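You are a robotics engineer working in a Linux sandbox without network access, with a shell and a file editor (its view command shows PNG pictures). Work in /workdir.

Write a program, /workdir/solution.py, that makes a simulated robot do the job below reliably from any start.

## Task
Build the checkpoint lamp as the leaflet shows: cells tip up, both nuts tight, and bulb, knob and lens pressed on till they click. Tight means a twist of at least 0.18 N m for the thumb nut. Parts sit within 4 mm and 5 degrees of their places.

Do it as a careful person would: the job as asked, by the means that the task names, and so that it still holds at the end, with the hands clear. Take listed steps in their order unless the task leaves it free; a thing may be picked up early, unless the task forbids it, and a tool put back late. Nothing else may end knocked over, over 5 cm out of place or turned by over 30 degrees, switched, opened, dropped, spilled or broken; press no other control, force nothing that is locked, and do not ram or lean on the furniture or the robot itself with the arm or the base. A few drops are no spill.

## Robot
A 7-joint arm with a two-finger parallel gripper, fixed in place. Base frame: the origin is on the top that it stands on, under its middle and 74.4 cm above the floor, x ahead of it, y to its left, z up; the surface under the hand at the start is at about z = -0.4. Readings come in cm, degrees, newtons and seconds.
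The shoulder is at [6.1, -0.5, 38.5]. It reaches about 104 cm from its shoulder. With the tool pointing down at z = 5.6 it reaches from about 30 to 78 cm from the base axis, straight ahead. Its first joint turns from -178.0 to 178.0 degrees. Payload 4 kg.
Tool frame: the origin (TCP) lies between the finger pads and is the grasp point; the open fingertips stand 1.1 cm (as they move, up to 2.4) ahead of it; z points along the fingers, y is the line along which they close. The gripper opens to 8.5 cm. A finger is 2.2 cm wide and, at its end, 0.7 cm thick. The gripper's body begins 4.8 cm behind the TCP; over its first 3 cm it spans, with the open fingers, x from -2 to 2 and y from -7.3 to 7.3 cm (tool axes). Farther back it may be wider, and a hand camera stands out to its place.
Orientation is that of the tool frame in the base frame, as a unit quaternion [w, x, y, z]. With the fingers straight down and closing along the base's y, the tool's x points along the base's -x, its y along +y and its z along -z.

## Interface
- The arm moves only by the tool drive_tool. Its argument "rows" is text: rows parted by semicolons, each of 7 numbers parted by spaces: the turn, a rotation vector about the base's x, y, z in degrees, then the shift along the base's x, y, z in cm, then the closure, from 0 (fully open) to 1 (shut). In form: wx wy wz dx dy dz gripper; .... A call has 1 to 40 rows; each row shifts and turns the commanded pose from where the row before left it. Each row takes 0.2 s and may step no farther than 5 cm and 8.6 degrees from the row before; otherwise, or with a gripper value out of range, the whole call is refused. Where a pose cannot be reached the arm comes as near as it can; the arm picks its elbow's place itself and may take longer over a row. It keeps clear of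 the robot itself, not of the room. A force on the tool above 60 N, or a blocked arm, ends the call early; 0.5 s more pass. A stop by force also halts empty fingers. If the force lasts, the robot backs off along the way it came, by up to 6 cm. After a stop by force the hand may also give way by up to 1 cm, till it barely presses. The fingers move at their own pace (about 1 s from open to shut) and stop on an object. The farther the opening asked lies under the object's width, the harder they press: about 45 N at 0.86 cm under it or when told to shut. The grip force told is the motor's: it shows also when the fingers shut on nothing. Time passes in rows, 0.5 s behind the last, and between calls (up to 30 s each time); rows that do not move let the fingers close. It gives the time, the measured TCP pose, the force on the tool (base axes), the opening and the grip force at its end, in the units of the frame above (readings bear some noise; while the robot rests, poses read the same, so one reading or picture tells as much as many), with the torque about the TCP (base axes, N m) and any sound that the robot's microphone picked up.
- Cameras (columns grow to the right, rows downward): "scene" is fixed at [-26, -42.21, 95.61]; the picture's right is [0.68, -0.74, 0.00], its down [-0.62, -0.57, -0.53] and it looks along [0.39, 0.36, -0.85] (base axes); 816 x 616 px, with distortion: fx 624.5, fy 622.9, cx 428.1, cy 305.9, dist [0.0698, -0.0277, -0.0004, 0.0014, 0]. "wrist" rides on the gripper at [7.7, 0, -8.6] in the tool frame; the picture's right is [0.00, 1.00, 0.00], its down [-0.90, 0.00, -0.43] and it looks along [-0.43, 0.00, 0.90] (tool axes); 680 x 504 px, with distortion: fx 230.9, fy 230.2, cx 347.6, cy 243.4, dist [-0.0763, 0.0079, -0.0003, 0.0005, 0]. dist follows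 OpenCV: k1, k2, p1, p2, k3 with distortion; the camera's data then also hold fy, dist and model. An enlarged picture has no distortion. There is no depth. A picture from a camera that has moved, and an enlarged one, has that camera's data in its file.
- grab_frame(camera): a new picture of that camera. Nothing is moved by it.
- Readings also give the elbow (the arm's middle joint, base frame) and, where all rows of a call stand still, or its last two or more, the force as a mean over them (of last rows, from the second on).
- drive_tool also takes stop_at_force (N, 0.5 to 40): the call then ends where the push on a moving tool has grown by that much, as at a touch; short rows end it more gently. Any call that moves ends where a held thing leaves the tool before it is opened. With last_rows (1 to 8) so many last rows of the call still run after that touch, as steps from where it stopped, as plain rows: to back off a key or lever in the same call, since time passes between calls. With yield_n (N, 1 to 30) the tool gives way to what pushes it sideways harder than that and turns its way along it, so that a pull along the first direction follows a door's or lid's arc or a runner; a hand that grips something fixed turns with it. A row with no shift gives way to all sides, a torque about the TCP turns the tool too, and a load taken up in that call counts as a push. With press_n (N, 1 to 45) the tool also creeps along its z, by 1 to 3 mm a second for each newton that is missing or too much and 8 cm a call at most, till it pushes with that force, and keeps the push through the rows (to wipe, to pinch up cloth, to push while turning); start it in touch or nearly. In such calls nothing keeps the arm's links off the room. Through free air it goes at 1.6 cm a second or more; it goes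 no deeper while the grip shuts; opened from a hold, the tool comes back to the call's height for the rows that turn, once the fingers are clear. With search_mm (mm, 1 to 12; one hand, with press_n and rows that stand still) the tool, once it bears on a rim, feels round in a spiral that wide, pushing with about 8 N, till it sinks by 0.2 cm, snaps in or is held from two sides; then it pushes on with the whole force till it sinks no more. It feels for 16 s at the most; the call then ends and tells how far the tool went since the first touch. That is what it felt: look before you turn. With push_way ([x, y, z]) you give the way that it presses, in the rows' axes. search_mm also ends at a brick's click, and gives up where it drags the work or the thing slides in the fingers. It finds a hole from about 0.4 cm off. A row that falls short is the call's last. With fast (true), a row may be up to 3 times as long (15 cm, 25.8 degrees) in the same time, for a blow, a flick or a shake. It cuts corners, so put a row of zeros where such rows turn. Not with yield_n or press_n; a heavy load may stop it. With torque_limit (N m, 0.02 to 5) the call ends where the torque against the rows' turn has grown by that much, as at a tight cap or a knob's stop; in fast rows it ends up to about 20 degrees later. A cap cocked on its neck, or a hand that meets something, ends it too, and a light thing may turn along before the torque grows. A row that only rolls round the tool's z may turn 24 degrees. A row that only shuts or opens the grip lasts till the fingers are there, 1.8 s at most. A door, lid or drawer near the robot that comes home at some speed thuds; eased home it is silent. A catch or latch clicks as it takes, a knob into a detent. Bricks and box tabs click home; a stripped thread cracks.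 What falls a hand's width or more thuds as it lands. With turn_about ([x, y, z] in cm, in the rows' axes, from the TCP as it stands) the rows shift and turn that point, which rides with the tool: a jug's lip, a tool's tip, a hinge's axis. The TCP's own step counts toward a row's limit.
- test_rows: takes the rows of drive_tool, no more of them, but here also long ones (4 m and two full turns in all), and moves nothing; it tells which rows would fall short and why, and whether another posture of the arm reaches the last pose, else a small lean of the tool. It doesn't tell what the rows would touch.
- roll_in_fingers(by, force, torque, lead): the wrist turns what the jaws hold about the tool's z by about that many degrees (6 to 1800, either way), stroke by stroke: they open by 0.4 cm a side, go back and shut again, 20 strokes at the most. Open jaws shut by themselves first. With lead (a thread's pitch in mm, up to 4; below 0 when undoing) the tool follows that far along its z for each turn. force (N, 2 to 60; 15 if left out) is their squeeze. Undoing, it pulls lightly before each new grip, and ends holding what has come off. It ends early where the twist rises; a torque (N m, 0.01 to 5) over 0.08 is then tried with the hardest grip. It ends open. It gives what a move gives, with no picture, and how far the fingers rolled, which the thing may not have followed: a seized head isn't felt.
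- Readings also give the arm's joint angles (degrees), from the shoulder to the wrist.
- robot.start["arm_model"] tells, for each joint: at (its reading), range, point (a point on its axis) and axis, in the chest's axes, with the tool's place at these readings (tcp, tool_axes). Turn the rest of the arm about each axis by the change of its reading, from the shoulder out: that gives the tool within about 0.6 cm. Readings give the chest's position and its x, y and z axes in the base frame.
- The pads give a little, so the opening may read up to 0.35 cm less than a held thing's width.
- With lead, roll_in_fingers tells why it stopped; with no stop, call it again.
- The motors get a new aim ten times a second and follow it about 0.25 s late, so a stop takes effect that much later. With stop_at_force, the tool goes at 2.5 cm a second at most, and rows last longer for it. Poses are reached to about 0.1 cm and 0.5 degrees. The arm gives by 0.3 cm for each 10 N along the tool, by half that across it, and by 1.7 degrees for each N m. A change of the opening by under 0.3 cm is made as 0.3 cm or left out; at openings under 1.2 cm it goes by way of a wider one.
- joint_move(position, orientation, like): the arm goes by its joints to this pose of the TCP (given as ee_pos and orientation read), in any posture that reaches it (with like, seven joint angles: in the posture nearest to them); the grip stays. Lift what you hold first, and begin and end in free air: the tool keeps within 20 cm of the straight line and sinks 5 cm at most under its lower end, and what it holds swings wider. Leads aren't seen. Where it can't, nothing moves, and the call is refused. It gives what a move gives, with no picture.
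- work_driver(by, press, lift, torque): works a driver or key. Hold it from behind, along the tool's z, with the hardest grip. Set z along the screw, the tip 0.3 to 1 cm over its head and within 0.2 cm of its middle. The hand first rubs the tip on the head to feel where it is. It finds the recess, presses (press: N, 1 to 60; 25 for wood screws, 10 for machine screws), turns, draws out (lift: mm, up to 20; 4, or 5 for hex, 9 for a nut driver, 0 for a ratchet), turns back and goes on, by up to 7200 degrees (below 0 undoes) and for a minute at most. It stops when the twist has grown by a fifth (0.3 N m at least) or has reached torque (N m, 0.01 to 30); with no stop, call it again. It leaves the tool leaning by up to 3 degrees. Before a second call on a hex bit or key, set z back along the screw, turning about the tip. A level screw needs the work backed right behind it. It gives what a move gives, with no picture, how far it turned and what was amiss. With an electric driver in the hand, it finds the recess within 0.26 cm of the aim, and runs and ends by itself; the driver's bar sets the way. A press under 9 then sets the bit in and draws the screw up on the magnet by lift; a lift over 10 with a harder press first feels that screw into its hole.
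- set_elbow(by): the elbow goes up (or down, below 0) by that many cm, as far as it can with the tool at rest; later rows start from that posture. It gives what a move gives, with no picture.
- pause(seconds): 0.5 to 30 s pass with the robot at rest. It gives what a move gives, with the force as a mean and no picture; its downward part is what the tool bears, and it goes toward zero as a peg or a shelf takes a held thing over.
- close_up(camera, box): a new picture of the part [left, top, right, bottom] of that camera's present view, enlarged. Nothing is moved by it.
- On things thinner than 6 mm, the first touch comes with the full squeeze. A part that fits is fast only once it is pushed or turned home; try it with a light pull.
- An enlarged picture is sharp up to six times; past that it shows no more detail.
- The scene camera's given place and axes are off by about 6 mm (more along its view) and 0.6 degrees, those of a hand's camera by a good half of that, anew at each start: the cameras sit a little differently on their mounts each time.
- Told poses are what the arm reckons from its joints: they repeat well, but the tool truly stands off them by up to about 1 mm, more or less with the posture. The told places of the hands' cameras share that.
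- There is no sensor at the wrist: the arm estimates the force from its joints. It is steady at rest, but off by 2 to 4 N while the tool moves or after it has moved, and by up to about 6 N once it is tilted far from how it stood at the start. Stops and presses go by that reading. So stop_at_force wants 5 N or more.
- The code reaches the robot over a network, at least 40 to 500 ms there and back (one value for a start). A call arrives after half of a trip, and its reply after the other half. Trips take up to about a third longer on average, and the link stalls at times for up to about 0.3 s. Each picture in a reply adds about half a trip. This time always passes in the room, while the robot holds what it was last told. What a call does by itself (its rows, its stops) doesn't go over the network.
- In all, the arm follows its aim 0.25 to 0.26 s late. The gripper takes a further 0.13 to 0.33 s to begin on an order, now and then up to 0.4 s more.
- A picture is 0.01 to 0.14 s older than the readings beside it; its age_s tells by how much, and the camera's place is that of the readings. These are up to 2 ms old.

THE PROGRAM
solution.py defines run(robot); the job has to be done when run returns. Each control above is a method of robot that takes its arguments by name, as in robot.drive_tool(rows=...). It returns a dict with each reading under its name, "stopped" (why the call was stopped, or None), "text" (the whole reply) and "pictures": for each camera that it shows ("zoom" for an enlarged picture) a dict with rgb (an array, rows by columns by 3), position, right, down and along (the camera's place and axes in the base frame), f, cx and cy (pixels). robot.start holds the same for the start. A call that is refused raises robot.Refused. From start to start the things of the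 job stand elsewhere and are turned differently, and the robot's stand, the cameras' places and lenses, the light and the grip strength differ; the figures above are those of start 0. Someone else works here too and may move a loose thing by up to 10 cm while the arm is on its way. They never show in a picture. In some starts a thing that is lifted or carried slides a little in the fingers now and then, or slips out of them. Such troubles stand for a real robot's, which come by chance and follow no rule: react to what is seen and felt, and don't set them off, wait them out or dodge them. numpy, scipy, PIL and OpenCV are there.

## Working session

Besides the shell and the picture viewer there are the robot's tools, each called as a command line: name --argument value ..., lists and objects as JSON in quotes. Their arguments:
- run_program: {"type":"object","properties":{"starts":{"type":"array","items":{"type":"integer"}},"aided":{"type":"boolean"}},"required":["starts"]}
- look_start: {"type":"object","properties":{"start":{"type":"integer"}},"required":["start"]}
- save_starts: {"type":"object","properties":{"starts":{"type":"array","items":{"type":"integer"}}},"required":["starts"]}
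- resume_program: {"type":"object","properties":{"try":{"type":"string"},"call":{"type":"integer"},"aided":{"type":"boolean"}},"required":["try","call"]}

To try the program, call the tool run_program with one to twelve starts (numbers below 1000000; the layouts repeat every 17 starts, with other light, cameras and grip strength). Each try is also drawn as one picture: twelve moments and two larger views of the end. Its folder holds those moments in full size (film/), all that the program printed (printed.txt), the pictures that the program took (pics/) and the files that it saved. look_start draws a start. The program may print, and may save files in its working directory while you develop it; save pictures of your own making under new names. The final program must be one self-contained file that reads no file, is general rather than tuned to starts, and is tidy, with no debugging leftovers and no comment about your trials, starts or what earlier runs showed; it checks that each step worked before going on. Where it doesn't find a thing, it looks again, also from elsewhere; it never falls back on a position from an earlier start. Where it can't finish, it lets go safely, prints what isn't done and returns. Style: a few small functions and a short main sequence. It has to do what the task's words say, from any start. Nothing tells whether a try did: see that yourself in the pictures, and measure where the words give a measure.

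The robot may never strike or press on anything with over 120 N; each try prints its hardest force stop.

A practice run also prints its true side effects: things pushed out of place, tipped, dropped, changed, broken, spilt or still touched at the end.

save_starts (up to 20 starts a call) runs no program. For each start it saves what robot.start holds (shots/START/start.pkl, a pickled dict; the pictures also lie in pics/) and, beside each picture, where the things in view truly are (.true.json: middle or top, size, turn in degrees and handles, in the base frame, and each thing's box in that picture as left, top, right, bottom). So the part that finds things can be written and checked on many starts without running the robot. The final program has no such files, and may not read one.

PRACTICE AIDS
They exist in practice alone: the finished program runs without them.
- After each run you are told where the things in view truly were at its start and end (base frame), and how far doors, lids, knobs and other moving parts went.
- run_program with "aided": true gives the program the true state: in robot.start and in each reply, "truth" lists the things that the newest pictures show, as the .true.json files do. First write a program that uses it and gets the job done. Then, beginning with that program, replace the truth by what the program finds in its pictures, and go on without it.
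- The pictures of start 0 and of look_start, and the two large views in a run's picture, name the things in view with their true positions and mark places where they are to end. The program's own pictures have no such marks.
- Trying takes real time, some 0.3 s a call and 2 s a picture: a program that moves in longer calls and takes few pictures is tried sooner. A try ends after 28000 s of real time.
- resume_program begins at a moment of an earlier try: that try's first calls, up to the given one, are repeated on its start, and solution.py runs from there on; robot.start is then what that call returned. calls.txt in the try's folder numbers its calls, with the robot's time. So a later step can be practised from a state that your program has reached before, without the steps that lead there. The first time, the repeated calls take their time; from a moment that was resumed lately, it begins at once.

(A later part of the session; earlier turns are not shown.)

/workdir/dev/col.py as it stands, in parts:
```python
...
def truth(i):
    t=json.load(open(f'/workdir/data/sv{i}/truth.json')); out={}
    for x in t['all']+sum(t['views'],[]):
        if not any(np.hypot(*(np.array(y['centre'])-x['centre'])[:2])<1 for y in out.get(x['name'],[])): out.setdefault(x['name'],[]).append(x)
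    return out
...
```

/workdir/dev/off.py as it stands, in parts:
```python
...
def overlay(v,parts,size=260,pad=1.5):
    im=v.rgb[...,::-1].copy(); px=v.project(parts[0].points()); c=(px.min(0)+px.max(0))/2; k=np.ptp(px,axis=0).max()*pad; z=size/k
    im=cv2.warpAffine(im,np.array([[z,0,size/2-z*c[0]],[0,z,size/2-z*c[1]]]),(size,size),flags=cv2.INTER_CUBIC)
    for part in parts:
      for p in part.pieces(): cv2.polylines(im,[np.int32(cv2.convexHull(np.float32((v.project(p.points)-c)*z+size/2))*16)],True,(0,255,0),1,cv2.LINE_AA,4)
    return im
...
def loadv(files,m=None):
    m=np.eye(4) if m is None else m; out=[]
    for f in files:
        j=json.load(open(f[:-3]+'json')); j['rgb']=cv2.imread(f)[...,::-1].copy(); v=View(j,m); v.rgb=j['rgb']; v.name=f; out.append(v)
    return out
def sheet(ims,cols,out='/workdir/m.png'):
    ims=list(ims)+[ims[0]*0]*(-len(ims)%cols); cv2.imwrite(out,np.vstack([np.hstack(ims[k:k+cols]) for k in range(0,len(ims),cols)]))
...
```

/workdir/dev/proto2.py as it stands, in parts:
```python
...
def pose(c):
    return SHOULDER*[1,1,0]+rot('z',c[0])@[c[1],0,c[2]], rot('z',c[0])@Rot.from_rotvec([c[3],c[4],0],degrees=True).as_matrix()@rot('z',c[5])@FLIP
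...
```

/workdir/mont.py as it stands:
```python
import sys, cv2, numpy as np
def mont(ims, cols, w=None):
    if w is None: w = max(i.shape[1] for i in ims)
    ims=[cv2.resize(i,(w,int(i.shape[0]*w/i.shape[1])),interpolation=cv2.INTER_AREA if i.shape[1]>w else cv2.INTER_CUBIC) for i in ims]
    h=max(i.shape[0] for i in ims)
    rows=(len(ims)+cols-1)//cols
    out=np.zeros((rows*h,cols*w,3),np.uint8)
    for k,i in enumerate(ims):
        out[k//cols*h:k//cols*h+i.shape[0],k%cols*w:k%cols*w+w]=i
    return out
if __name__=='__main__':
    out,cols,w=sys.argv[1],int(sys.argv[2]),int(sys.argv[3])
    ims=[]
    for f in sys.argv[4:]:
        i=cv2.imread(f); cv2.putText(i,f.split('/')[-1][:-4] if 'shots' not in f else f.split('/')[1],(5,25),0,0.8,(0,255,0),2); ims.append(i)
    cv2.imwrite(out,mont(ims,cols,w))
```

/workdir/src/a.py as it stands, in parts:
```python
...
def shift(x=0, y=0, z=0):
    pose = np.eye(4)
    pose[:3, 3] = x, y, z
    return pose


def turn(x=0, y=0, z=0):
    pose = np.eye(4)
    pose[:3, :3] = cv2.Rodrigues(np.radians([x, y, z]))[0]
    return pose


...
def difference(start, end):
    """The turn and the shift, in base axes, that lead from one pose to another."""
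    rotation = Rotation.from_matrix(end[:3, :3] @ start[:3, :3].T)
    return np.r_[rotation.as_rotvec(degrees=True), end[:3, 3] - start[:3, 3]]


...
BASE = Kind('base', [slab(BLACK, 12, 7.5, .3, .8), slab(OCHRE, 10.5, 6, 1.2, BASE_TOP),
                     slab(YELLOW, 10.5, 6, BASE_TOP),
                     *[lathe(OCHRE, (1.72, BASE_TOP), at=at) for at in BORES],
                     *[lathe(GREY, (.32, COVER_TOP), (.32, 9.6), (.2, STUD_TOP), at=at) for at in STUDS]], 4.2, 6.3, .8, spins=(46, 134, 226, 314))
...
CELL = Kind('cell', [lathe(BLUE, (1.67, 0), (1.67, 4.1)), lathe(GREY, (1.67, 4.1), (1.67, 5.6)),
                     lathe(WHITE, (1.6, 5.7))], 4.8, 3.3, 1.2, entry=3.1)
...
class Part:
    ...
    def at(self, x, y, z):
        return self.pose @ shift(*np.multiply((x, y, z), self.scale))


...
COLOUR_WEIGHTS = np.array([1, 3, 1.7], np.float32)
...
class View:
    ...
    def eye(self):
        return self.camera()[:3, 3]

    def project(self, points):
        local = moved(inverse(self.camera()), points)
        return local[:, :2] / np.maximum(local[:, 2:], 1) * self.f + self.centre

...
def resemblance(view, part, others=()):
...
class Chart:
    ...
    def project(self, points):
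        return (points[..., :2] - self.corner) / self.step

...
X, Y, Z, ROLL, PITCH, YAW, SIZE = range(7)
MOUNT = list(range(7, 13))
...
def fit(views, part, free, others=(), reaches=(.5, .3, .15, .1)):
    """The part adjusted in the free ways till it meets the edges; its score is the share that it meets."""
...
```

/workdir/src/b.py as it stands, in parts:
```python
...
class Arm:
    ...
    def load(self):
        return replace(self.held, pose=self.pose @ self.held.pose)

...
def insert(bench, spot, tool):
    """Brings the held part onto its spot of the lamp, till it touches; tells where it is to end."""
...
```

```bash
cd /workdir && ls runs | tail -20; ls runs/015_start15; cat runs/015_start15/log.txt | head -80; cat dev/off.py; cat dev/t1.py
```

```text
011_start9
012_start12
012_start13
012_start14
012_start15
012_start16
012_start17
012_start20
012_start25
012_start30
012_start34
012_start40
012_start43
013_start11
013_start13
014_start13
015_start1
015_start11
015_start13
015_start15
calls.txt
film
film.png
fit0008_base.jpg
fit0011_base.jpg
fit0031_base.jpg
log.txt
pics
printed.txt
solution.py
[1 3s]    . drive 7 [53.31, -10.49, 44.95] F [-0.1, 0.5, -0.8] Tz 0.2 w 8.53 q [16, 28, 50, 69, -22, 92, -150] 
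[2 5s]    . drive 5 [39.07, -7.52, 45.09] F [0.6, 1.1, -1.1] Tz -0.16 w 8.53 q [35, 4, 53, 96, -3, 82, -162] 
[3 14s]    . joint  [31.41, -11.9, 45.0] F [1.0, 0.8, -1.1] Tz -0.01 w 8.53 q [-21, -4, 4, 102, 0, 82, 0] 
[4 15s]    . drive 1 [31.33, -11.81, 45.0] F [0.3, 0.4, -1.4] Tz -0.03 w 8.53 q [-21, -4, 4, 103, 0, 82, 0] 
[7 18s]    . drive 5 [33.98, 0.08, 45.0] F [0.3, -1.1, 0.4] Tz -0.12 w 8.53 q [-9, -4, -9, 102, 0, 82, 0] 
[10 20s]    . drive 5 [31.35, 11.82, 45.0] F [-0.2, -0.6, -0.4] Tz -0.11 w 8.53 q [2, -4, -20, 102, -1, 82, 2] 
[12 20s]   fit <base [40.33 28.72 -2.26] z[0.0, 0.0, 1.0] yaw10.2 s0.970 sc0.85> d [ 0.    0.    0.18 -0.21  0.67 -1.76] 
[12 20s]   fit <base [12.4  36.12 -2.75] z[0.0, 0.0, 1.0] yaw1.3 s0.970 sc0.33> d [ 0.    0.    1.28 -1.14  1.07 -2.25] 
[12 20s]   fit <base [63.07 18.89 -0.2 ] z[0.0, 0.0, 1.0] yaw91.4 s0.970 sc0.23> d [ 0.    0.    1.41  0.02 -0.16  0.3 ] 
[12 20s]   fit <base [46.43 59.02 -0.77] z[0.0, 0.0, 1.0] yaw80.3 s0.970 sc0.30> d [ 0.    0.    0.34 -0.12 -0.03 -0.27] 
[12 20s] survey -> 
[13 24s]    . drive 10 [34.32, 23.62, 29.93] F [0.5, -0.6, 0.7] Tz -0.05 w 8.53 q [12, 14, -33, 115, 10, 46, -10] 
[16 30s]    . drive 18 [37.15, 32.45, 13.94] F [0.4, 0.6, -0.3] Tz -0.15 w 8.53 q [46, 40, -1, 105, 2, 35, -98] 
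[18 33s]    . drive 10 [36.4, 30.92, 17.37] F [-0.9, 2.6, -3.4] Tz -0.34 w 8.53 q [81, 40, 21, 112, 29, 36, -118] 
[20 38s]    . drive 14 [38.98, 30.19, 21.24] F [1.5, 0.5, 1.7] Tz 0.21 w 8.53 q [9, 40, -21, 100, -20, 51, -62] 
[22 44s]    . drive 20 [36.74, 25.72, 15.03] F [0.7, 0.6, -0.1] Tz -0.12 w 8.53 q [24, 37, -22, 114, 24, 33, -23] 
[24 49s]    . drive 20 [41.57, 27.26, 21.3] F [-2.1, 1.4, -1.7] Tz -0.17 w 8.53 q [37, 42, -30, 99, 52, 69, 36] 
[26 53s]    . drive 12 [43.35, 25.21, 17.29] F [0.2, 0.9, 1.4] Tz 0.0 w 8.53 q [-17, 61, -59, 96, 24, 53, 88] 
[28 55s]    . drive 7 [43.44, 24.97, 13.94] F [0.0, 0.7, 1.0] Tz -0.03 w 8.53 q [10, 47, -38, 104, 41, 43, 60] 
[30 59s]    . drive 10 [43.82, 28.7, 23.8] F [-0.6, 0.4, -1.7] Tz -0.19 w 8.53 q [5, 46, -56, 94, 42, 64, 107] 
[31 59s]   fit <base [40.01 27.93 -1.48] z[0.0, 0.0, 1.0] yaw10.2 s0.970 sc0.48> d [ 0.    0.    0.02 -0.32 -0.79  0.78] mount [-0.94 -0.08 -0.07  0.19 -0.25 -0.33]
[31 59s] calibrate FAILED the base could not be measured
[31 59s] end real 46 cpu 4
import sys,time; sys.path[:0]=['/workdir/dev','/workdir/src','/workdir']
from col import truth,views as raw,IDS
from a import *
np.set_printoptions(precision=2,suppress=True,linewidth=250)
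CAM=shift(7.63,0,-8.66); CAM[:3,:3]=np.array([[0,1,0],[-.9022,0,-.4313],[-.4313,0,.9022]]).T
def load(i):
    m=np.eye(4); vs=[View(p,m) for p in raw(i)]
    for v,p in zip(vs,raw(i)):
        v.rgb=p['rgb']
        for s in (-1,1): v.hide(moved(v.told@inverse(CAM),slab(0,1.5,1.3,-4,1.5).points+[0,5.2*s,0]))
    return vs
def overlay(v,parts,size=260,pad=1.5):
    im=v.rgb[...,::-1].copy(); px=v.project(parts[0].points()); c=(px.min(0)+px.max(0))/2; k=np.ptp(px,axis=0).max()*pad; z=size/k
    im=cv2.warpAffine(im,np.array([[z,0,size/2-z*c[0]],[0,z,size/2-z*c[1]]]),(size,size),flags=cv2.INTER_CUBIC)
    for part in parts:
      for p in part.pieces(): cv2.polylines(im,[np.int32(cv2.convexHull(np.float32((v.project(p.points)-c)*z+size/2))*16)],True,(0,255,0),1,cv2.LINE_AA,4)
    return im
NAMES={BASE:'lamp base',COVER:'lamp cover',CELL:'lamp cell',NUT:'thumb nut',RING:'reflector ring',BULB:'plug-in bulb',KNOB:'switch knob',LENS:'amber lens'}
import json,glob
def loadv(files,m=None):
    m=np.eye(4) if m is None else m; out=[]
    for f in files:
        j=json.load(open(f[:-3]+'json')); j['rgb']=cv2.imread(f)[...,::-1].copy(); v=View(j,m); v.rgb=j['rgb']; v.name=f; out.append(v)
    return out
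def sheet(ims,cols,out='/workdir/m.png'):
    ims=list(ims)+[ims[0]*0]*(-len(ims)%cols); cv2.imwrite(out,np.vstack([np.hstack(ims[k:k+cols]) for k in range(0,len(ims),cols)]))
from scipy.optimize import least_squares
def dims(vs,part,make,x0,reaches=(.3,.15,.1,.1),freexy=False):
    "fit model dimensions"
    x=np.r_[x0,0,0] if freexy else np.array(x0,float); n=len(x0)
    def mk(x): return replace(part,kind=replace(part.kind,pieces=make(*x[:n])),pose=shift(*x[n:])@part.pose)
    for reach in reaches:
        es=[find_edges(v,mk(x),(),reach) for v in vs]
        def res(x):
            out=[]
            for e in es:
                hs=[cv2.convexHull(np.float32(e.view.project(p.points))) for p in mk(x).pieces()]
                d=np.array([[cv2.pointPolygonTest(h,tuple(map(float,u)),True) for h in hs] for u in e.pixels[::2]]).reshape(-1,len(hs))
                if id(e) not in own: own[id(e)]=np.array([np.argmin([abs(cv2.pointPolygonTest(h,tuple(map(float,u)),True))-1e-3*k for k,h in enumerate(hs)]) for u in e.view.project(moved(mk(x).pose,e.points*part.scale))[::2]],int)
                out.append(d[np.arange(len(d)),own[id(e)]]*e.weights[::2])
            return np.concatenate(out+[(x[:n]-x0)*2])
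        own={}; r=least_squares(res,x,loss='soft_l1',f_scale=.5,diff_step=None,jac=lambda x:np.array([(res(x+d)-res(x-d))/.02 for d in np.eye(len(x))*.01]).T,max_nfev=6); x=r.x
    print(x,np.median(abs(r.fun))); return mk(x)
from off import *
import a
exec(sys.argv[1]); out={}
def job(i):
    cv2.setNumThreads(1)
    T=truth(i); vs=load(i); B=T['lamp base'][0]; s=B['size'][0]/24; z=B['foot_top_z'][0]; res=[]; taken=[]
    for kind,tipped,yaws in [(BASE,0,range(0,180,10)),(COVER,0,range(0,180,10)),(LENS,0,[0]),(CELL,0,[0]),(RING,0,[0]),(NUT,0,[0]),(BULB,90,range(0,360,20)),(KNOB,0,[0])]:
        sd=seeds(vs,[resting(kind,*((s,z) if taken else (.965,-.5)),tipped,y) for y in yaws],(30,0) if kind is BASE else B['centre'],55)
        sd=[p for p in sd if not any(cv2.pointPolygonTest(cv2.convexHull(np.float32(q.points()[:,:2])),tuple(p.middle()[:2]),True)>-1 for q in taken)][:10]
        ms=[measure(vs,p) for p in sd]; o=np.argsort([-p.score for p in ms])
        ok=lambda p:min(np.hypot(*(p.middle()-x['centre'])[:2]) for x in T[NAMES[kind]])<1
        good=[k for k in o if ok(ms[k])]; bad=[k for k in o if not ok(ms[k])][:1]
        f=lambda k:f'#{k} {sd[k].score:.2f} e{ms[k].edge:.2f} l{ms[k].like:.2f} n{ms[k].n}'
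        res.append((kind.name,i,len(T[NAMES[kind]])-len(good),ms[good[-1]].score if good else 0,ms[bad[0]].score if bad else 0,f(good[-1]) if good else '',f(bad[0])+str(ms[bad[0]].middle()[:2].round()) if bad else '',max(good,default=0)))
        if kind is BULB and good and ms[good[0]].pose[:3,2]@turn(z=T['plug-in bulb'][0]['yaw'])[:3,0]>-.99: print(i,'bulb reversed')
        taken+=[ms[k] for k in good]
        if kind is BASE:
            b=Part(BASE,shift(*B['centre'][:2],z)@turn(z=B['yaw']),s)
            fit([v for v in vs if sight(v,b.middle()[None,None]).item()>.02],b,[X,Y,YAW]+MOUNT,reaches=(.8,.5,.3,.15,.1))
    return res
from multiprocessing import Pool
for r in sum(Pool(2).map(job,IDS),[]): out.setdefault(r[0],[]).append(r[1:])
for k,r in out.items():
    g=min(r,key=lambda x:x[2]); b=max(r,key=lambda x:x[3])
    print(f'{k}: missed',[x[0] for x in r if x[1]],'rank',max(x[6] for x in r),f'good mean {np.mean([x[2] for x in r]):.2f} min {g[2]:.2f} @{g[0]} {g[4]} | bad mean {np.mean([x[3] for x in r]):.2f} max {b[3]:.2f} @{b[0]} {b[5]}')
```

```bash
cd /workdir && cat runs/015_start15/printed.txt | head -30; ls runs/015_start15/pics | head -50; python3 mont.py m.png 3 500 runs/015_start15/fit0008_base.jpg runs/015_start15/fit0011_base.jpg runs/015_start15/fit0031_base.jpg; cat data/sv15/truth.json | python3 -c "
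import json,sys
t=json.load(sys.stdin)
for x in t: print(x)" | head -30 | cut -c1-250
```

```text
Not finished: the base could not be measured
000_scene.json
000_scene.png
000_wrist.json
000_wrist.png
007_zoom.json
007_zoom.png
008_zoom.json
008_zoom.png
010_zoom.json
010_zoom.png
011_zoom.json
011_zoom.png
014_zoom.json
014_zoom.png
015_zoom.json
015_zoom.png
017_zoom.json
017_zoom.png
018_zoom.json
018_zoom.png
021_zoom.json
021_zoom.png
023_zoom.json
023_zoom.png
026_zoom.json
026_zoom.png
029_zoom.json
029_zoom.png
032_zoom.json
032_zoom.png
034_zoom.json
034_zoom.png
037_zoom.json
037_zoom.png
039_zoom.json
039_zoom.png
all
views
```

View /workdir/m.png

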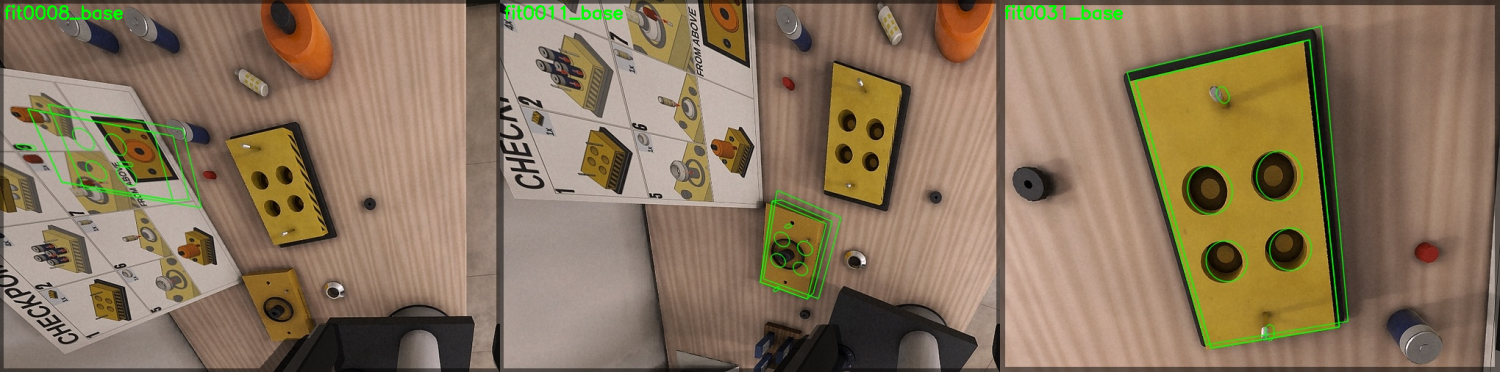

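```bash
cd /workdir && ls runs/015_start15/pics/all runs/015_start15/pics/views | head; cat dev/col.py | head -30; cat > /tmp/t.py <<'E'
import sys; sys.path.insert(0,'/workdir/dev')
from off import *
fs=sorted(glob.glob('/workdir/runs/015_start15/pics/*_zoom.png'))
print(truth(15)['lamp base'])
for z0,free0,reach in [(-2.26,None,(1,.6,.4,.25,.15,.1,.1)),(-2.26,[X,Y,Z,YAW,SIZE],(.6,.4,.25,.15,.1,.1)),(-2.26,None,(2,1.5,1,1,.6,.4,.25,.15,.1,.1))]:
    vs=loadv(fs)
    b=Part(BASE,shift(40.33,28.72,z0)@turn(z=10.2),.97)
    if free0:
        b=fit(vs[:8],b,free0,reaches=(1,1,.6,.4)); print(' ',b.pose[:3,3],b.scale,b.score)
    b=fit(vs[6:],b,[X,Y,Z,YAW,SIZE,*MOUNT],reaches=reach); print(b.pose[:3,3],b.scale,b.score,difference(np.eye(4),vs[0].mount))
E
python3 /tmp/t.py; grep -h "mount" runs/015*/log.txt
```

```text
import json,glob,cv2,numpy as np,sys
np.set_printoptions(precision=2,suppress=True,linewidth=250)
IDS=[0,1,2,3,4,5,6,7,8,9,10,11,12,13,14,15,16,17,20,25,30,34,40,43]
def truth(i):
    t=json.load(open(f'/workdir/data/sv{i}/truth.json')); out={}
    for x in t['all']+sum(t['views'],[]):
        if not any(np.hypot(*(np.array(y['centre'])-x['centre'])[:2])<1 for y in out.get(x['name'],[])): out.setdefault(x['name'],[]).append(x)
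    return out
def views(i):
    o=[]
    for f in sorted(glob.glob(f'/workdir/data/sv{i}/*zoom.json')):
        j=json.load(open(f)); j['rgb']=cv2.imread(f[:-4]+'png')[...,::-1].copy(); o.append(j)
    return o
def samp(vs,P):
    out=[]
    for v in vs:
        q=(P-v['position'])@np.array([v['right'],v['down'],v['along']]).T; u=(q[:,:2]/q[:,2:]*v['f']+[v['cx'],v['cy']]).round().astype(int)
        ok=(q[:,2]>0)&(u>=0).all(1)&(u[:,0]<680)&(u[:,1]<480); out+=list(cv2.blur(v['rgb'],(3,3))[u[ok,1],u[ok,0]])
    return np.array(out,float)
def feat(c):
    l=np.log(c+8); return np.median(np.c_[l[:,0]-l[:,1],l[:,1]-l[:,2],l.max(1)],0)
if __name__=='__main__':
  A=np.linspace(0,6.28,12,endpoint=False); ring=lambda r,h:np.c_[r*np.cos(A),r*np.sin(A),A*0+h]
  print('table | base cover lens knob nut cell ring bulb (rel. table)')
  for i in IDS:
    T=truth(i); vs=views(i); z=T['lamp base'][0]['foot_top_z'][0]
    at=lambda n,r,h:np.vstack([ring(r,h)+[*x['centre'][:2],z] for x in T[n]])
    t=feat(samp(vs,np.vstack([at('reflector ring',5.5,0),at('lamp cell',5,0),at('thumb nut',4,0)])))
    print('%2d'%i,t,*[' '.join('%4d'%v for v in 100*(feat(samp(vs,at(*a)))-t))+'|' for a in [('lamp base',1,4.7),('lamp cover',5,3.2),('amber lens',2.8,7.6),('switch knob',.1,1.2),('thumb nut',.6,1.3),('lamp cell',.8,5.4),('reflector ring',2.2,1.2),('plug-in bulb',.3,1.1)]])
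[{'name': 'lamp base', 'centre': [40.0, 27.7, 4.4], 'size': [22.5, 14.0, 9.4], 'yaw': 10.0, 'tilt': 0, 'foot_top_z': [-0.3, 9.1]}]
[40.01 27.92 -1.42] 0.9679050394437658 0.4752938664550527 [-0.93 -0.11 -0.02  0.2  -0.24 -0.32]
  [40.29 28.25 -0.68] 0.9406689116715145 0.7373659134144815
[40.04 27.73 -0.24] 0.9362209787489415 0.8620233039678761 [-0.31 -0.07  0.38  0.25  0.17 -0.1 ]
[40.04 27.73 -0.24] 0.9361478898610304 0.8621321827229821 [-0.31 -0.07  0.39  0.25  0.17 -0.1 ]
[31 52s]   fit <base [35.69  0.73 -0.25] z[0.0, 0.0, 1.0] yaw76.4 s0.930 sc0.83> d [ 0.    0.   -0.24 -0.09  0.18  2.68] mount [-0.07 -0.18  0.24 -0.24  0.35 -0.16]
[31 55s]   fit <base [34.34 10.19 -0.05] z[0.0, 0.0, 1.0] yaw81.6 s0.968 sc0.86> d [ 0.    0.    0.04  0.29 -0.06 -0.23] mount [ 0.32 -0.03  0.04  0.17 -0.07  0.15]
[31 50s]   fit <base [25.54 12.62  0.02] z[0.0, 0.0, 1.0] yaw85.0 s0.982 sc0.81> d [ 0.    0.   -0.22 -0.02 -0.   -0.13] mount [-0.04  0.04  0.34 -0.19  0.03 -0.65]
[31 59s]   fit <base [40.01 27.93 -1.48] z[0.0, 0.0, 1.0] yaw10.2 s0.970 sc0.48> d [ 0.    0.    0.02 -0.32 -0.79  0.78] mount [-0.94 -0.08 -0.07  0.19 -0.25 -0.33]ls: cannot access 'runs/015_start15/pics/all': No such file or directory
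ls: cannot access 'runs/015_start15/pics/views': No such file or directory
```

```bash
cd /workdir && sed -n '/^\[8[0-9] /,$p' runs/015_start11/log.txt | grep -v '   \. ' | cut -c1-220 | head -60
```

```text
[82 151s] insert -> [31.32  7.91  7.55][0.2, -0.3, -45.7]
[87 174s]   fit <cell [31.9   7.8   1.69] z[0.0, 0.0, 1.0] yaw31.2 s0.968 sc0.47> d [-0.    0.   -0.38  0.55 -0.1   0.  ] 
[87 174s] inspect -> 
[87 174s] install cell -> 
[87 174s] ==== install cell real 153 cpu 11
[88 176s] find cell -> <cell [ 11.56 -17.76  -0.05] z[0.0, 0.0, 1.0] yaw4.0 s0.968 sc0.58>
[91 183s] find cell -> <cell [ 11.55 -17.81  -0.05] z[0.0, 0.0, 1.0] yaw-20.1 s0.968 sc0.55>
[91 183s] locate cell -> <cell [ 11.55 -17.81  -0.05] z[0.0, 0.0, 1.0] yaw-20.1 s0.968 sc0.55>
[91 183s] cheapest -> <plan 0.6 [-73.0, 19.0, 6.0, -1.0, 15.0, 3.0] [22.0, 34.0, 7.0, -13.0, 8.0, 60.0]>
[91 183s] cheapest -> <plan 0.5 [-73.0, 19.0, 6.0, -1.0, 15.0, 3.0] [-70.0, 30.0, 6.0, 0.0, 15.0, -0.0]>
[93 188s]   fit <cell [ 11.47 -17.8   -0.05] z[0.0, 0.0, 1.0] yaw-22.4 s0.968 sc0.69> d [ 0.    0.   -2.29 -0.08  0.    0.  ] 
[100 202s] pick -> [ 11.49 -17.92   5.8 ][-0.5, 15.2, 3.2]
[100 202s] fetch cell -> <plan 0.6 [-73.0, 19.0, 6.0, -1.0, 15.0, 3.0] [22.0, 34.0, 7.0, -13.0, 8.0, 60.0]>
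[101 202s]   fit <cell [1.31 0.03 5.72] z[-0.234, -0.005, -0.972] yaw-50.4 s0.968 sc0.58> d [ 0.   -1.7   0.   -0.11  0.    0.05] 
[101 202s] in_hand -> <cell [1.31 0.03 5.72] z[-0.234, -0.005, -0.972] yaw-50.4 s0.968 sc0.58>
[103 209s]   fit <base [34.9  10.14 -0.05] z[0.0, 0.0, 1.0] yaw81.7 s0.968 sc0.61> d [ 0.    0.    0.07  0.56 -0.06  0.  ] 
[103 209s] sight_lamp -> 
[104 209s]   fit <cell [1.31 0.03 5.7 ] z[-0.235, -0.005, -0.972] yaw-50.5 s0.968 sc0.69> d [ 0.   -1.63 -0.   -0.12  0.    0.02] 
[104 209s] in_hand -> <cell [1.31 0.03 5.7 ] z[-0.235, -0.005, -0.972] yaw-50.5 s0.968 sc0.69>
[110 224s] insert -> [37.9  12.55  7.54][-13.1, 7.8, 60.5]
[113 228s]   fit <cell [37.93 12.43  1.69] z[-0.0, 0.0, 1.0] yaw138.5 s0.968 sc0.43> d [ 0.    0.    6.82  0.05 -0.01  0.  ] 
[113 228s] inspect -> 
[113 228s] install cell -> 
[113 228s] ==== install cell real 197 cpu 14
[114 230s] find cell -> <cell [ 52.36 -29.86  -0.05] z[0.0, 0.0, 1.0] yaw-8.8 s0.968 sc0.47>
[117 236s] find cell -> <cell [ 52.33 -29.82  -0.05] z[0.0, 0.0, 1.0] yaw-4.3 s0.968 sc0.10>
[117 236s] find cell -> <cell [40.69 -8.56 -0.05] z[0.0, 0.0, 1.0] yaw-4.6 s0.968 sc0.13>
[117 236s] unseen_spot -> [ 14.9  -17.86   0.  ]
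[120 242s] find cell -> 
[120 242s] find cell -> <cell [40.71 -8.62 -0.05] z[0.0, 0.0, 1.0] yaw-7.2 s0.968 sc0.15>
[123 248s] find cell -> <cell [40.55 -9.03 -0.05] z[0.0, 0.0, 1.0] yaw10.5 s0.968 sc0.53>
[123 248s] locate cell -> <cell [40.55 -9.03 -0.05] z[0.0, 0.0, 1.0] yaw10.5 s0.968 sc0.53>
[123 248s] cheapest -> <plan 4.4 [-15.0, 36.0, 6.0, -0.0, 0.0, -5.0] [26.0, 30.0, 7.0, -0.0, -0.0, 5.0]>
[123 248s] cheapest -> <plan 3.6 [-15.0, 36.0, 6.0, -0.0, 0.0, -5.0] [-20.0, 51.0, 6.0, -0.0, -0.0, 1.0]>
[125 252s]   fit <cell [40.25 -8.89 -0.05] z[0.0, 0.0, 1.0] yaw8.3 s0.968 sc0.36> d [ 0.    0.   -2.22 -0.3   0.14  0.  ] 
[125 252s] pick FAILED it is no longer where it was seen
[125 252s] fetch FAILED it is no longer where it was seen
[130 258s] find cell -> <cell [41.09 -9.19 -0.05] z[0.0, 0.0, 1.0] yaw-4.1 s0.968 sc0.31>
[133 260s] find cell -> <cell [40.5  -8.96 -0.05] z[0.0, 0.0, 1.0] yaw12.3 s0.968 sc0.55>
[133 260s] locate cell -> <cell [40.5  -8.96 -0.05] z[0.0, 0.0, 1.0] yaw12.3 s0.968 sc0.55>
[133 260s] cheapest -> <plan 4.4 [-15.0, 36.0, 6.0, -0.0, 0.0, -3.0] [26.0, 30.0, 7.0, -0.0, -0.0, 5.0]>
[133 260s] cheapest -> <plan 3.6 [-15.0, 36.0, 6.0, -0.0, 0.0, -3.0] [-20.0, 51.0, 6.0, -0.0, -0.0, 2.0]>
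[135 265s]   fit <cell [40.05 -8.86 -0.05] z[0.0, 0.0, 1.0] yaw19.2 s0.968 sc0.37> d [ 0.    0.    6.97 -0.45  0.1   0.  ] 
[135 265s] pick FAILED it is no longer where it was seen
[135 265s] fetch FAILED it is no longer where it was seen
[140 270s] find cell -> <cell [41.1  -9.18 -0.05] z[0.0, 0.0, 1.0] yaw-0.2 s0.968 sc0.32>
[143 273s] find cell -> <cell [40.49 -8.98 -0.05] z[0.0, 0.0, 1.0] yaw9.5 s0.968 sc0.54>
[143 273s] locate cell -> <cell [40.49 -8.98 -0.05] z[0.0, 0.0, 1.0] yaw9.5 s0.968 sc0.54>
[143 273s] cheapest -> <plan 4.4 [-15.0, 36.0, 6.0, -0.0, -0.0, 4.0] [26.0, 30.0, 7.0, -0.0, -0.0, 5.0]>
[143 273s] cheapest -> <plan 3.6 [-15.0, 36.0, 6.0, -0.0, -0.0, 4.0] [-20.0, 51.0, 6.0, -0.0, 0.0, -1.0]>
[145 278s]   fit <cell [40.01 -8.93 -0.05] z[0.0, 0.0, 1.0] yaw14.0 s0.968 sc0.34> d [ 0.    0.    4.55 -0.48  0.04  0.  ] 
[145 278s] pick FAILED it is no longer where it was seen
[145 278s] fetch FAILED it is no longer where it was seen
[150 284s] find cell -> <cell [41.11 -9.12 -0.05] z[0.0, 0.0, 1.0] yaw-11.5 s0.968 sc0.32>
[153 286s] find cell -> <cell [40.48 -8.97 -0.05] z[0.0, 0.0, 1.0] yaw8.7 s0.968 sc0.55>
[153 286s] locate cell -> <cell [40.48 -8.97 -0.05] z[0.0, 0.0, 1.0] yaw8.7 s0.968 sc0.55>
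[153 286s] cheapest -> <plan 4.4 [-15.0, 36.0, 6.0, -0.0, -0.0, 3.0] [26.0, 30.0, 7.0, -0.0, -0.0, 5.0]>
[153 286s] cheapest -> <plan 3.6 [-15.0, 36.0, 6.0, -0.0, -0.0, 3.0] [-20.0, 51.0, 6.0, -0.0, 0.0, -1.0]>
[155 291s]   fit <cell [40.02 -8.93 -0.05] z[0.0, 0.0, 1.0] yaw-2.4 s0.968 sc0.37> d [  0.     0.   -11.15  -0.45   0.04   0.  ] 
[155 291s] pick FAILED it is no longer where it was seen
```

```bash
cd /workdir && sed -n '/^\[7[3-9] /,/^\[88 /p' runs/015_start11/log.txt | cut -c1-420 | head -30; grep -n "close_up" runs/015_start11/calls.txt | sed -n 1,3p; ls runs/015_start11/pics | grep png | tr '\n' ' '; sed -n 114,126p runs/015_start11/calls.txt | cut -c1-150
```

```text
[73 134s]   fit <cell [-0.06  0.03  5.81] z[0.025, -0.006, -1.0] yaw-60.0 s0.968 sc0.68> d [-0.   -1.38 -0.   -0.09  0.   -0.05] 
[73 134s] in_hand -> <cell [-0.06  0.03  5.81] z[0.025, -0.006, -1.0] yaw-60.0 s0.968 sc0.68>
[74 139s]    . drive 21 [29.59, 12.83, 22.16] F [2.4, 0.1, -1.5] Tz -0.06 w 3.18 q [28, 13, 0, 134, 0, 33, -56] 
[75 139s]   fit <base [34.33 10.2  -0.05] z[0.0, 0.0, 1.0] yaw81.6 s0.968 sc0.82> d [ 0.    0.   -0.04  0.01  0.    0.  ] 
[75 139s] sight_lamp -> 
[76 139s]   fit <cell [-0.01  0.03  5.85] z[0.025, -0.006, -1.0] yaw-60.0 s0.968 sc0.66> d [-0.   -1.37 -0.   -0.03  0.   -0.01] 
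[76 139s] in_hand -> <cell [-0.01  0.03  5.85] z[0.025, -0.006, -1.0] yaw-60.0 s0.968 sc0.66>
[77 142s]    . drive 6 [31.35, 7.82, 15.09] F [1.6, 0.4, -0.7] Tz 0.06 w 3.18 q [17, 26, 0, 139, 0, 15, -45] 
[78 144s]    . drive 3 stop_a=10 [31.3, 7.96, 12.52] F [-0.2, 2.6, 0.5] Tz 0.03 w 3.18 q [17, 31, 0, 140, -1, 8, -45] 
[79 146s]    . drive 4 stop_a=6 [31.39, 7.94, 11.78] F [0.3, 1.4, -1.2] Tz 0.0 w 3.18 q [17, 32, 0, 141, 0, 6, -44] 
[80 147s]    . drive 3 stop_a=6 [31.29, 7.93, 11.23] F [0.4, 0.9, -0.6] Tz -0.04 w 3.18 q [17, 34, 0, 141, -1, 5, -45] 
[81 148s]    . drive 2 stop_a=6 [31.33, 7.93, 10.85] F [1.4, -2.3, -3.2] Tz 0.19 w 3.18 q [16, 35, -1, 141, -1, 4, -44] 
[82 151s]    . drive 20 stop_a=6 [31.33, 7.89, 9.13] F [0.7, 2.1, -1.9] Tz 0.16 w 3.18 q [16, 38, 0, 141, -1, 0, -44] stopped in row 11: TOUCH
[82 151s] insert -> [31.32  7.91  7.55][0.2, -0.3, -45.7]
[83 170s]    . drive 10 press_=10 search=3 [31.94, 7.76, 7.48] F [4.5, 4.1, 6.9] Tz -0.05 w 3.18 q [15, 42, -1, 141, -2, -3, -42] the tool went since the first touch: [0.64, -0.11, -0.05]
[84 171s]    . drive 1 stop_a=6 [31.89, 7.78, 7.48] F [1.2, 1.1, 0.2] Tz -0.07 w 3.18 q [15, 42, -1, 141, -2, -3, -42] stopped in row 1: TOUCH
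[85 172s]    . drive 1 [31.89, 7.78, 7.48] F [1.5, 0.9, 0.9] Tz -0.08 w 3.99 q [16, 42, 0, 140, -2, -2, -42] 
[86 174s]    . drive 6 [26.93, 9.76, 17.34] F [-0.4, 0.8, -2.3] Tz -0.07 w 3.99 q [27, 19, 3, 144, -4, 17, -49] 
[87 174s]   fit <cell [31.9   7.8   1.69] z[0.0, 0.0, 1.0] yaw31.2 s0.968 sc0.47> d [-0.    0.   -0.38  0.55 -0.1   0.  ] 
[87 174s] inspect -> 
[87 174s] install cell -> 
[87 174s] ==== install cell real 153 cpu 11
[88 176s]    . drive 1 [26.95, 9.76, 17.33] F [-0.7, 0.8, -2.1] Tz -0.08 w 8.5 q [27, 19, 3, 144, -4, 17, -48] 
5:5 13.1 s close_up
6:6 13.4 s close_up
8:8 15.8 s close_up
000_scene.png 000_wrist.png 006_zoom.png 007_zoom.png 009_zoom.png 010_zoom.png 013_zoom.png 014_zoom.png 016_zoom.png 017_zoom.png 020_zoom.png 022_zoom.png 025_zoom.png 028_zoom.png 031_zoom.png 033_zoom.png 036_zoom.png 038_zoom.png 042_zoom.png 043_zoom.png 045_zoom.png 046_zoom.png 049_zoom.png 058_zoom.png 061_zoom.png 062_zoom.png 073_zoom.png 077_zoom.png 078_zoom.png 081_zoom.png 091_zoom.png 093_zoom.png 094_zoom.png 108_zoom.png 112_zoom.png 113_zoom.png 115_zoom.png 124_zoom.png 127_zoom.png 128_zoom.png 138_zoom.png 142_zoom.png 143_zoom.png 145_zoom.png 146_zoom.png 148_zoom.png 149_zoom.png 152_zoom.png 155_zoom.png 156_zoom.png 159_zoom.png 160_zoom.png 162_zoom.png 166_zoom.png 167_zoom.png 170_zoom.png 171_zoom.png 173_zoom.png 177_zoom.png 178_zoom.png 181_zoom.png 182_zoom.png 184_zoom.png 187_zoom.png 188_zoom.png 192_zoom.png 193_zoom.png 195_zoom.png 198_zoom.png 199_zoom.png 114 230.1 s drive_tool
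115 236.4 s drive_tool
116 236.6 s close_up
117 237.0 s close_up
118 242.3 s drive_tool
119 242.6 s close_up
120 242.9 s close_up
121 247.6 s drive_tool
122 247.8 s close_up
123 248.1 s close_up
124 251.8 s drive_tool
125 252.0 s close_up
126 253.1 s drive_tool
```

```bash
cd /workdir && python3 mont.py m.png 3 520 runs/015_start11/pics/{006,007,142,143,149,152}_zoom.png
```

```text
(no output)
```

View /workdir/m.png

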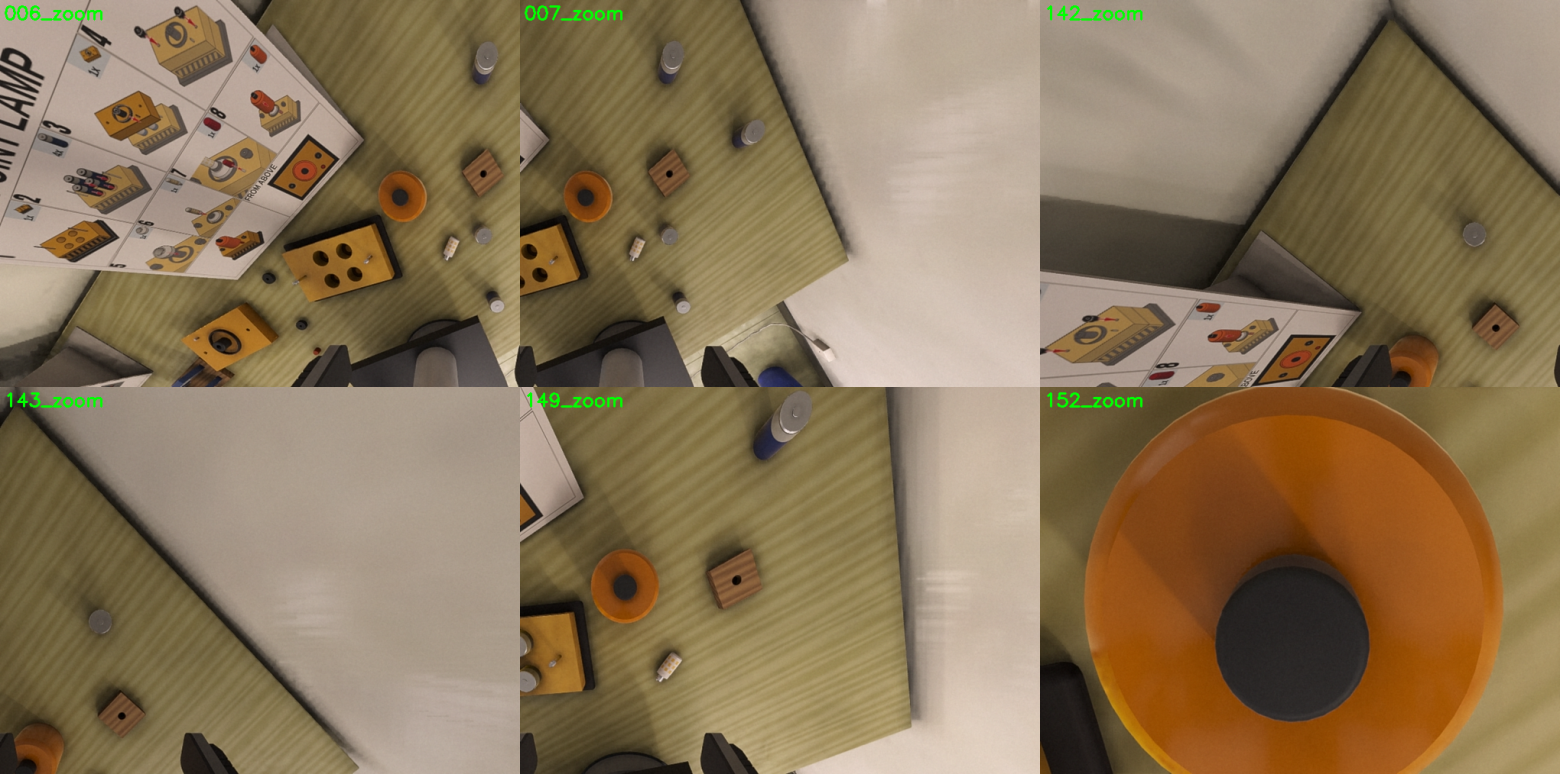

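```bash
cd /workdir && cat > /tmp/t.py <<'E'
import sys,pickle; sys.path.insert(0,'/workdir/dev')
from off import *
st=pickle.load(open('/workdir/runs/015_start11/state0113.pkl','rb'))
vs=loadv([f'/workdir/runs/015_start11/pics/{k}_zoom.png' for k in (142,143)],st['mount'])
p=Part(CELL,shift(52.33,-29.82,st['level']),st['scale'])
q=fit(vs,p,[X,Y]); print(q.pose[:3,3],q.score,[resemblance(v,q) for v in vs])
for v in vs:
    u=v.project(q.at(0,0,5.7)[None,:3,3])[0].astype(int); print((v.image[u[1],u[0]+4]-v.image[u[1],u[0]+30])/COLOUR_WEIGHTS)
sheet([overlay(v,[q],300,2.5) for v in vs],2)
E
python3 /tmp/t.py; sed -n '/^\[20[0-9] /,/^\[212 /p' runs/015_start13/log.txt | cut -c1-300 | head -30; sed -n '/^\[29[0-9] /,/^\[310 /p' runs/015_start1/log.txt | cut -c1-250 | head -40
```

```text
[ 52.33 -29.82  -0.05] 0.5860708468447726 [0.7336939573287964, 0.7274001836776733]
[-0.08 -0.02 -0.31]
[-0.11 -0.02 -0.27]
[200 512s]    . drive 1 [27.78, 19.87, 10.96] F [0.4, -0.4, 0.9] Tz 0.02 w 3.94 q [72, 41, 42, 136, -70, 28, -160] 
[201 540s]    . roll_  by=1800 torque=0.3 [27.73, 19.9, 10.85] F [0.2, -0.3, 0.6] Tz 0.03 w 3.94 q [65, 38, 30, 136, -62, 20, -117] fingers rolled: 150.0 / strokes: 3 / stopped: the twist at the wrist rose to the torque asked for
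[202 541s]    . drive 1 [27.73, 19.9, 10.85] F [0.3, -0.3, 0.6] Tz 0.04 w 4.72 q [65, 38, 30, 136, -62, 20, -117] 
[203 543s]    . drive 7 [31.09, 22.91, 22.05] F [0.9, -0.7, 0.4] Tz -0.01 w 4.72 q [83, 28, 55, 123, -33, 45, -145] 
[204 543s]   fit <thumb nut [27.74 19.95  8.1 ] z[0.0, 0.0, 1.0] yaw-24.9 s0.982 sc0.70> d [ 0.    0.   -6.47  0.01  0.09  0.  ] 
[204 543s] inspect -> 
[204 543s] install thumb nut -> 
[204 543s] ==== install thumb nut real 525 cpu 24
[205 545s]    . drive 1 [31.12, 22.9, 22.02] F [1.0, -0.8, 0.8] Tz 0.01 w 8.5 q [83, 28, 55, 123, -33, 45, -145] 
[205 545s] find thumb nut -> <thumb nut [ 6.97 32.46  0.02] z[0.0, 0.0, 1.0] yaw-0.8 s0.982 sc0.59>
[206 552s]    . drive 40 [24.55, 24.25, 44.99] F [0.4, -0.5, 0.9] Tz 0.05 w 8.5 q [105, 56, 135, 101, -42, 118, -145] out of reach, approached as far as the arm can: row 17 (row 17: the arm would meet the robot's body; short by 0.6 cm and 3.0 degrees)
[207 552s]    . drive 2 [24.51, 24.19, 45.0] F [1.2, -0.5, 1.0] Tz -0.1 w 8.5 q [106, 56, 135, 101, -42, 117, -147] out of reach, approached as far as the arm can: row 1 (row 1: the arm would meet the robot's body; short by 0.5 cm and 3.0 degrees)
[208 553s]    . drive 24 stop_a=10 [23.99, 24.22, 44.67] F [0.4, -0.1, 0.9] Tz -0.07 w 8.5 q [106, 56, 135, 102, -42, 118, -149] out of reach, approached as far as the arm can: row 1 (row 1: the arm would meet the robot's body; short by 0.4 cm and 2.0 degrees)
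[208 553s] locate FAILED the arm did not get there (out of reach)
[208 553s] fetch FAILED the arm did not get there (out of reach)
[209 554s]    . drive 1 [24.02, 24.21, 44.67] F [0.4, -0.1, 0.8] Tz -0.07 w 8.5 q [106, 56, 135, 102, -42, 118, -149] 
[210 556s]    . drive 22 [22.76, 22.27, 40.51] F [-0.3, 0.5, 1.2] Tz -0.02 w 8.5 q [104, 63, 139, 111, -42, 117, -175] out of reach, approached as far as the arm can: row 8 (row 8: joint 6, 7 at its end (1 is at the shoulder); short by 0.3 cm and 4.0 degrees)
[210 556s] install FAILED the arm did not get there (out of reach)
[210 556s] end real 533 cpu 25
[290 800s]    . drive 1 [33.9, -6.58, 10.59] F [1.2, 1.0, 0.2] Tz -0.14 w 3.73 q [19, 43, 45, 138, -76, 30, -152] 
[291 861s]    . roll_  by=1800 torque=0.3 [33.89, -6.49, 10.52] F [-0.8, 0.1, -1.1] Tz -0.03 w 3.73 q [20, 43, 46, 138, -74, 30, -156] fingers rolled: 720.0 / strokes: 5
[292 861s]    . drive 1 [33.89, -6.49, 10.52] F [-0.8, 0.0, -1.1] Tz -0.03 w 3.73 q [20, 43, 46, 138, -74, 30, -156] 
[293 898s]    . roll_  by=1800 torque=0.3 [33.89, -6.52, 10.52] F [1.5, 0.0, -2.3] Tz -0.08 w 3.65 q [-6, 36, 10, 137, -40, 9, -23] fingers rolled: 181.0 / strokes: 4 / stopped: the twist at the wrist rose to the torque asked for
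[294 899s]    . drive 1 [33.89, -6.52, 10.51] F [1.5, -0.1, -2.3] Tz -0.08 w 4.45 q [-6, 36, 10, 137, -40, 9, -23] 
[295 902s]    . drive 7 [32.83, -2.07, 21.31] F [-0.8, 1.3, -1.5] Tz -0.09 w 4.45 q [27, 16, 38, 136, -18, 32, -51] 
[296 902s]   fit <thumb nut [33.84 -6.55  7.4 ] z[-0.0, -0.0, 1.0] yaw-112.2 s0.930 sc0.71> d [-0.   -0.    1.12 -0.08 -0.01  0.  ] 
[296 902s] inspect -> 
[296 902s] install thumb nut -> 
[296 902s] ==== install reflector ring real 888 cpu 45
[297 903s]    . drive 1 [32.78, -2.11, 21.23] F [-0.8, 0.4, -1.4] Tz -0.07 w 8.53 q [26, 16, 38, 136, -18, 32, -50] 
[297 903s] find reflector ring -> <reflector ring [12.2  44.45 -0.25] z[0.0, 0.0, 1.0] yaw6.0 s0.930 sc0.47>
[298 910s]    . drive 26 [11.05, 36.61, 30.12] F [-1.5, -1.3, -1.1] Tz -0.06 w 8.53 q [74, 11, -9, 116, 3, 45, -3] 
[300 910s] find reflector ring -> <reflector ring [12.19 44.45 -0.25] z[0.0, 0.0, 1.0] yaw-6.5 s0.930 sc0.47>
[300 910s] locate reflector ring -> <reflector ring [12.19 44.45 -0.25] z[0.0, 0.0, 1.0] yaw-6.5 s0.930 sc0.47>
[300 910s] cheapest -> <plan 0.3 [82.0, 45.0, 2.0, -0.0, -0.0, 1.0] [2.0, 30.0, 10.0, -0.0, -0.0, 15.0]>
[300 910s] cheapest -> <plan 0.0 [82.0, 45.0, 2.0, -0.0, -0.0, 1.0] [85.0, 45.0, 2.0, -0.0, 0.0, -2.0]>
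[301 914s]    . drive 9 [11.74, 39.85, 14.11] F [-0.4, -0.5, 0.8] Tz -0.03 w 8.53 q [76, 37, -7, 114, 8, 30, -6] 
[302 914s]   fit <reflector ring [12.22 44.38 -0.25] z[0.0, 0.0, 1.0] yaw-5.1 s0.930 sc0.88> d [ 0.    0.    1.48  0.03 -0.07  0.  ] 
[303 916s]    . drive 1 [11.74, 39.79, 14.16] F [-0.6, -0.3, -0.5] Tz -0.01 w 6.05 q [76, 36, -7, 114, 8, 30, -6] 
[304 918s]    . drive 7 [12.23, 44.42, 4.29] F [0.1, -1.8, 0.0] Tz -0.02 w 6.05 q [80, 52, -4, 106, 9, 22, -7] 
[305 920s]    . drive 4 stop_a=8 [12.2, 44.4, 3.65] F [-1.1, -0.9, -1.3] Tz 0.01 w 6.05 q [79, 53, -5, 106, 9, 22, -6] 
[306 922s]    . drive 7 stop_a=8 [12.25, 44.39, 2.21] F [-2.2, -0.1, 0.4] Tz -0.02 w 6.05 q [80, 55, -4, 106, 10, 19, -7] 
[307 923s]    . drive 2 stop_a=8 [12.25, 44.4, 1.99] F [-0.8, -1.4, -0.2] Tz 0.04 w 6.05 q [79, 55, -4, 105, 9, 20, -7] 
[308 925s]    . drive 1 [12.22, 44.39, 2.06] F [1.0, 0.3, 0.2] Tz -0.13 w 0.0 q [79, 55, -4, 106, 9, 20, -7] 
[308 925s] pick FAILED the fingers did not close on it
[308 925s] fetch FAILED the fingers did not close on it
[309 926s]    . drive 1 [12.28, 44.36, 2.06] F [2.0, -0.8, 1.9] Tz -0.15 w 0.8 q [79, 55, -4, 106, 9, 20, -7] 
[310 929s]    . drive 13 [11.05, 36.37, 29.97] F [-1.7, -0.3, 0.0] Tz -0.14 w 0.8 q [72, 11, -12, 117, 3, 45, -3] 
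```

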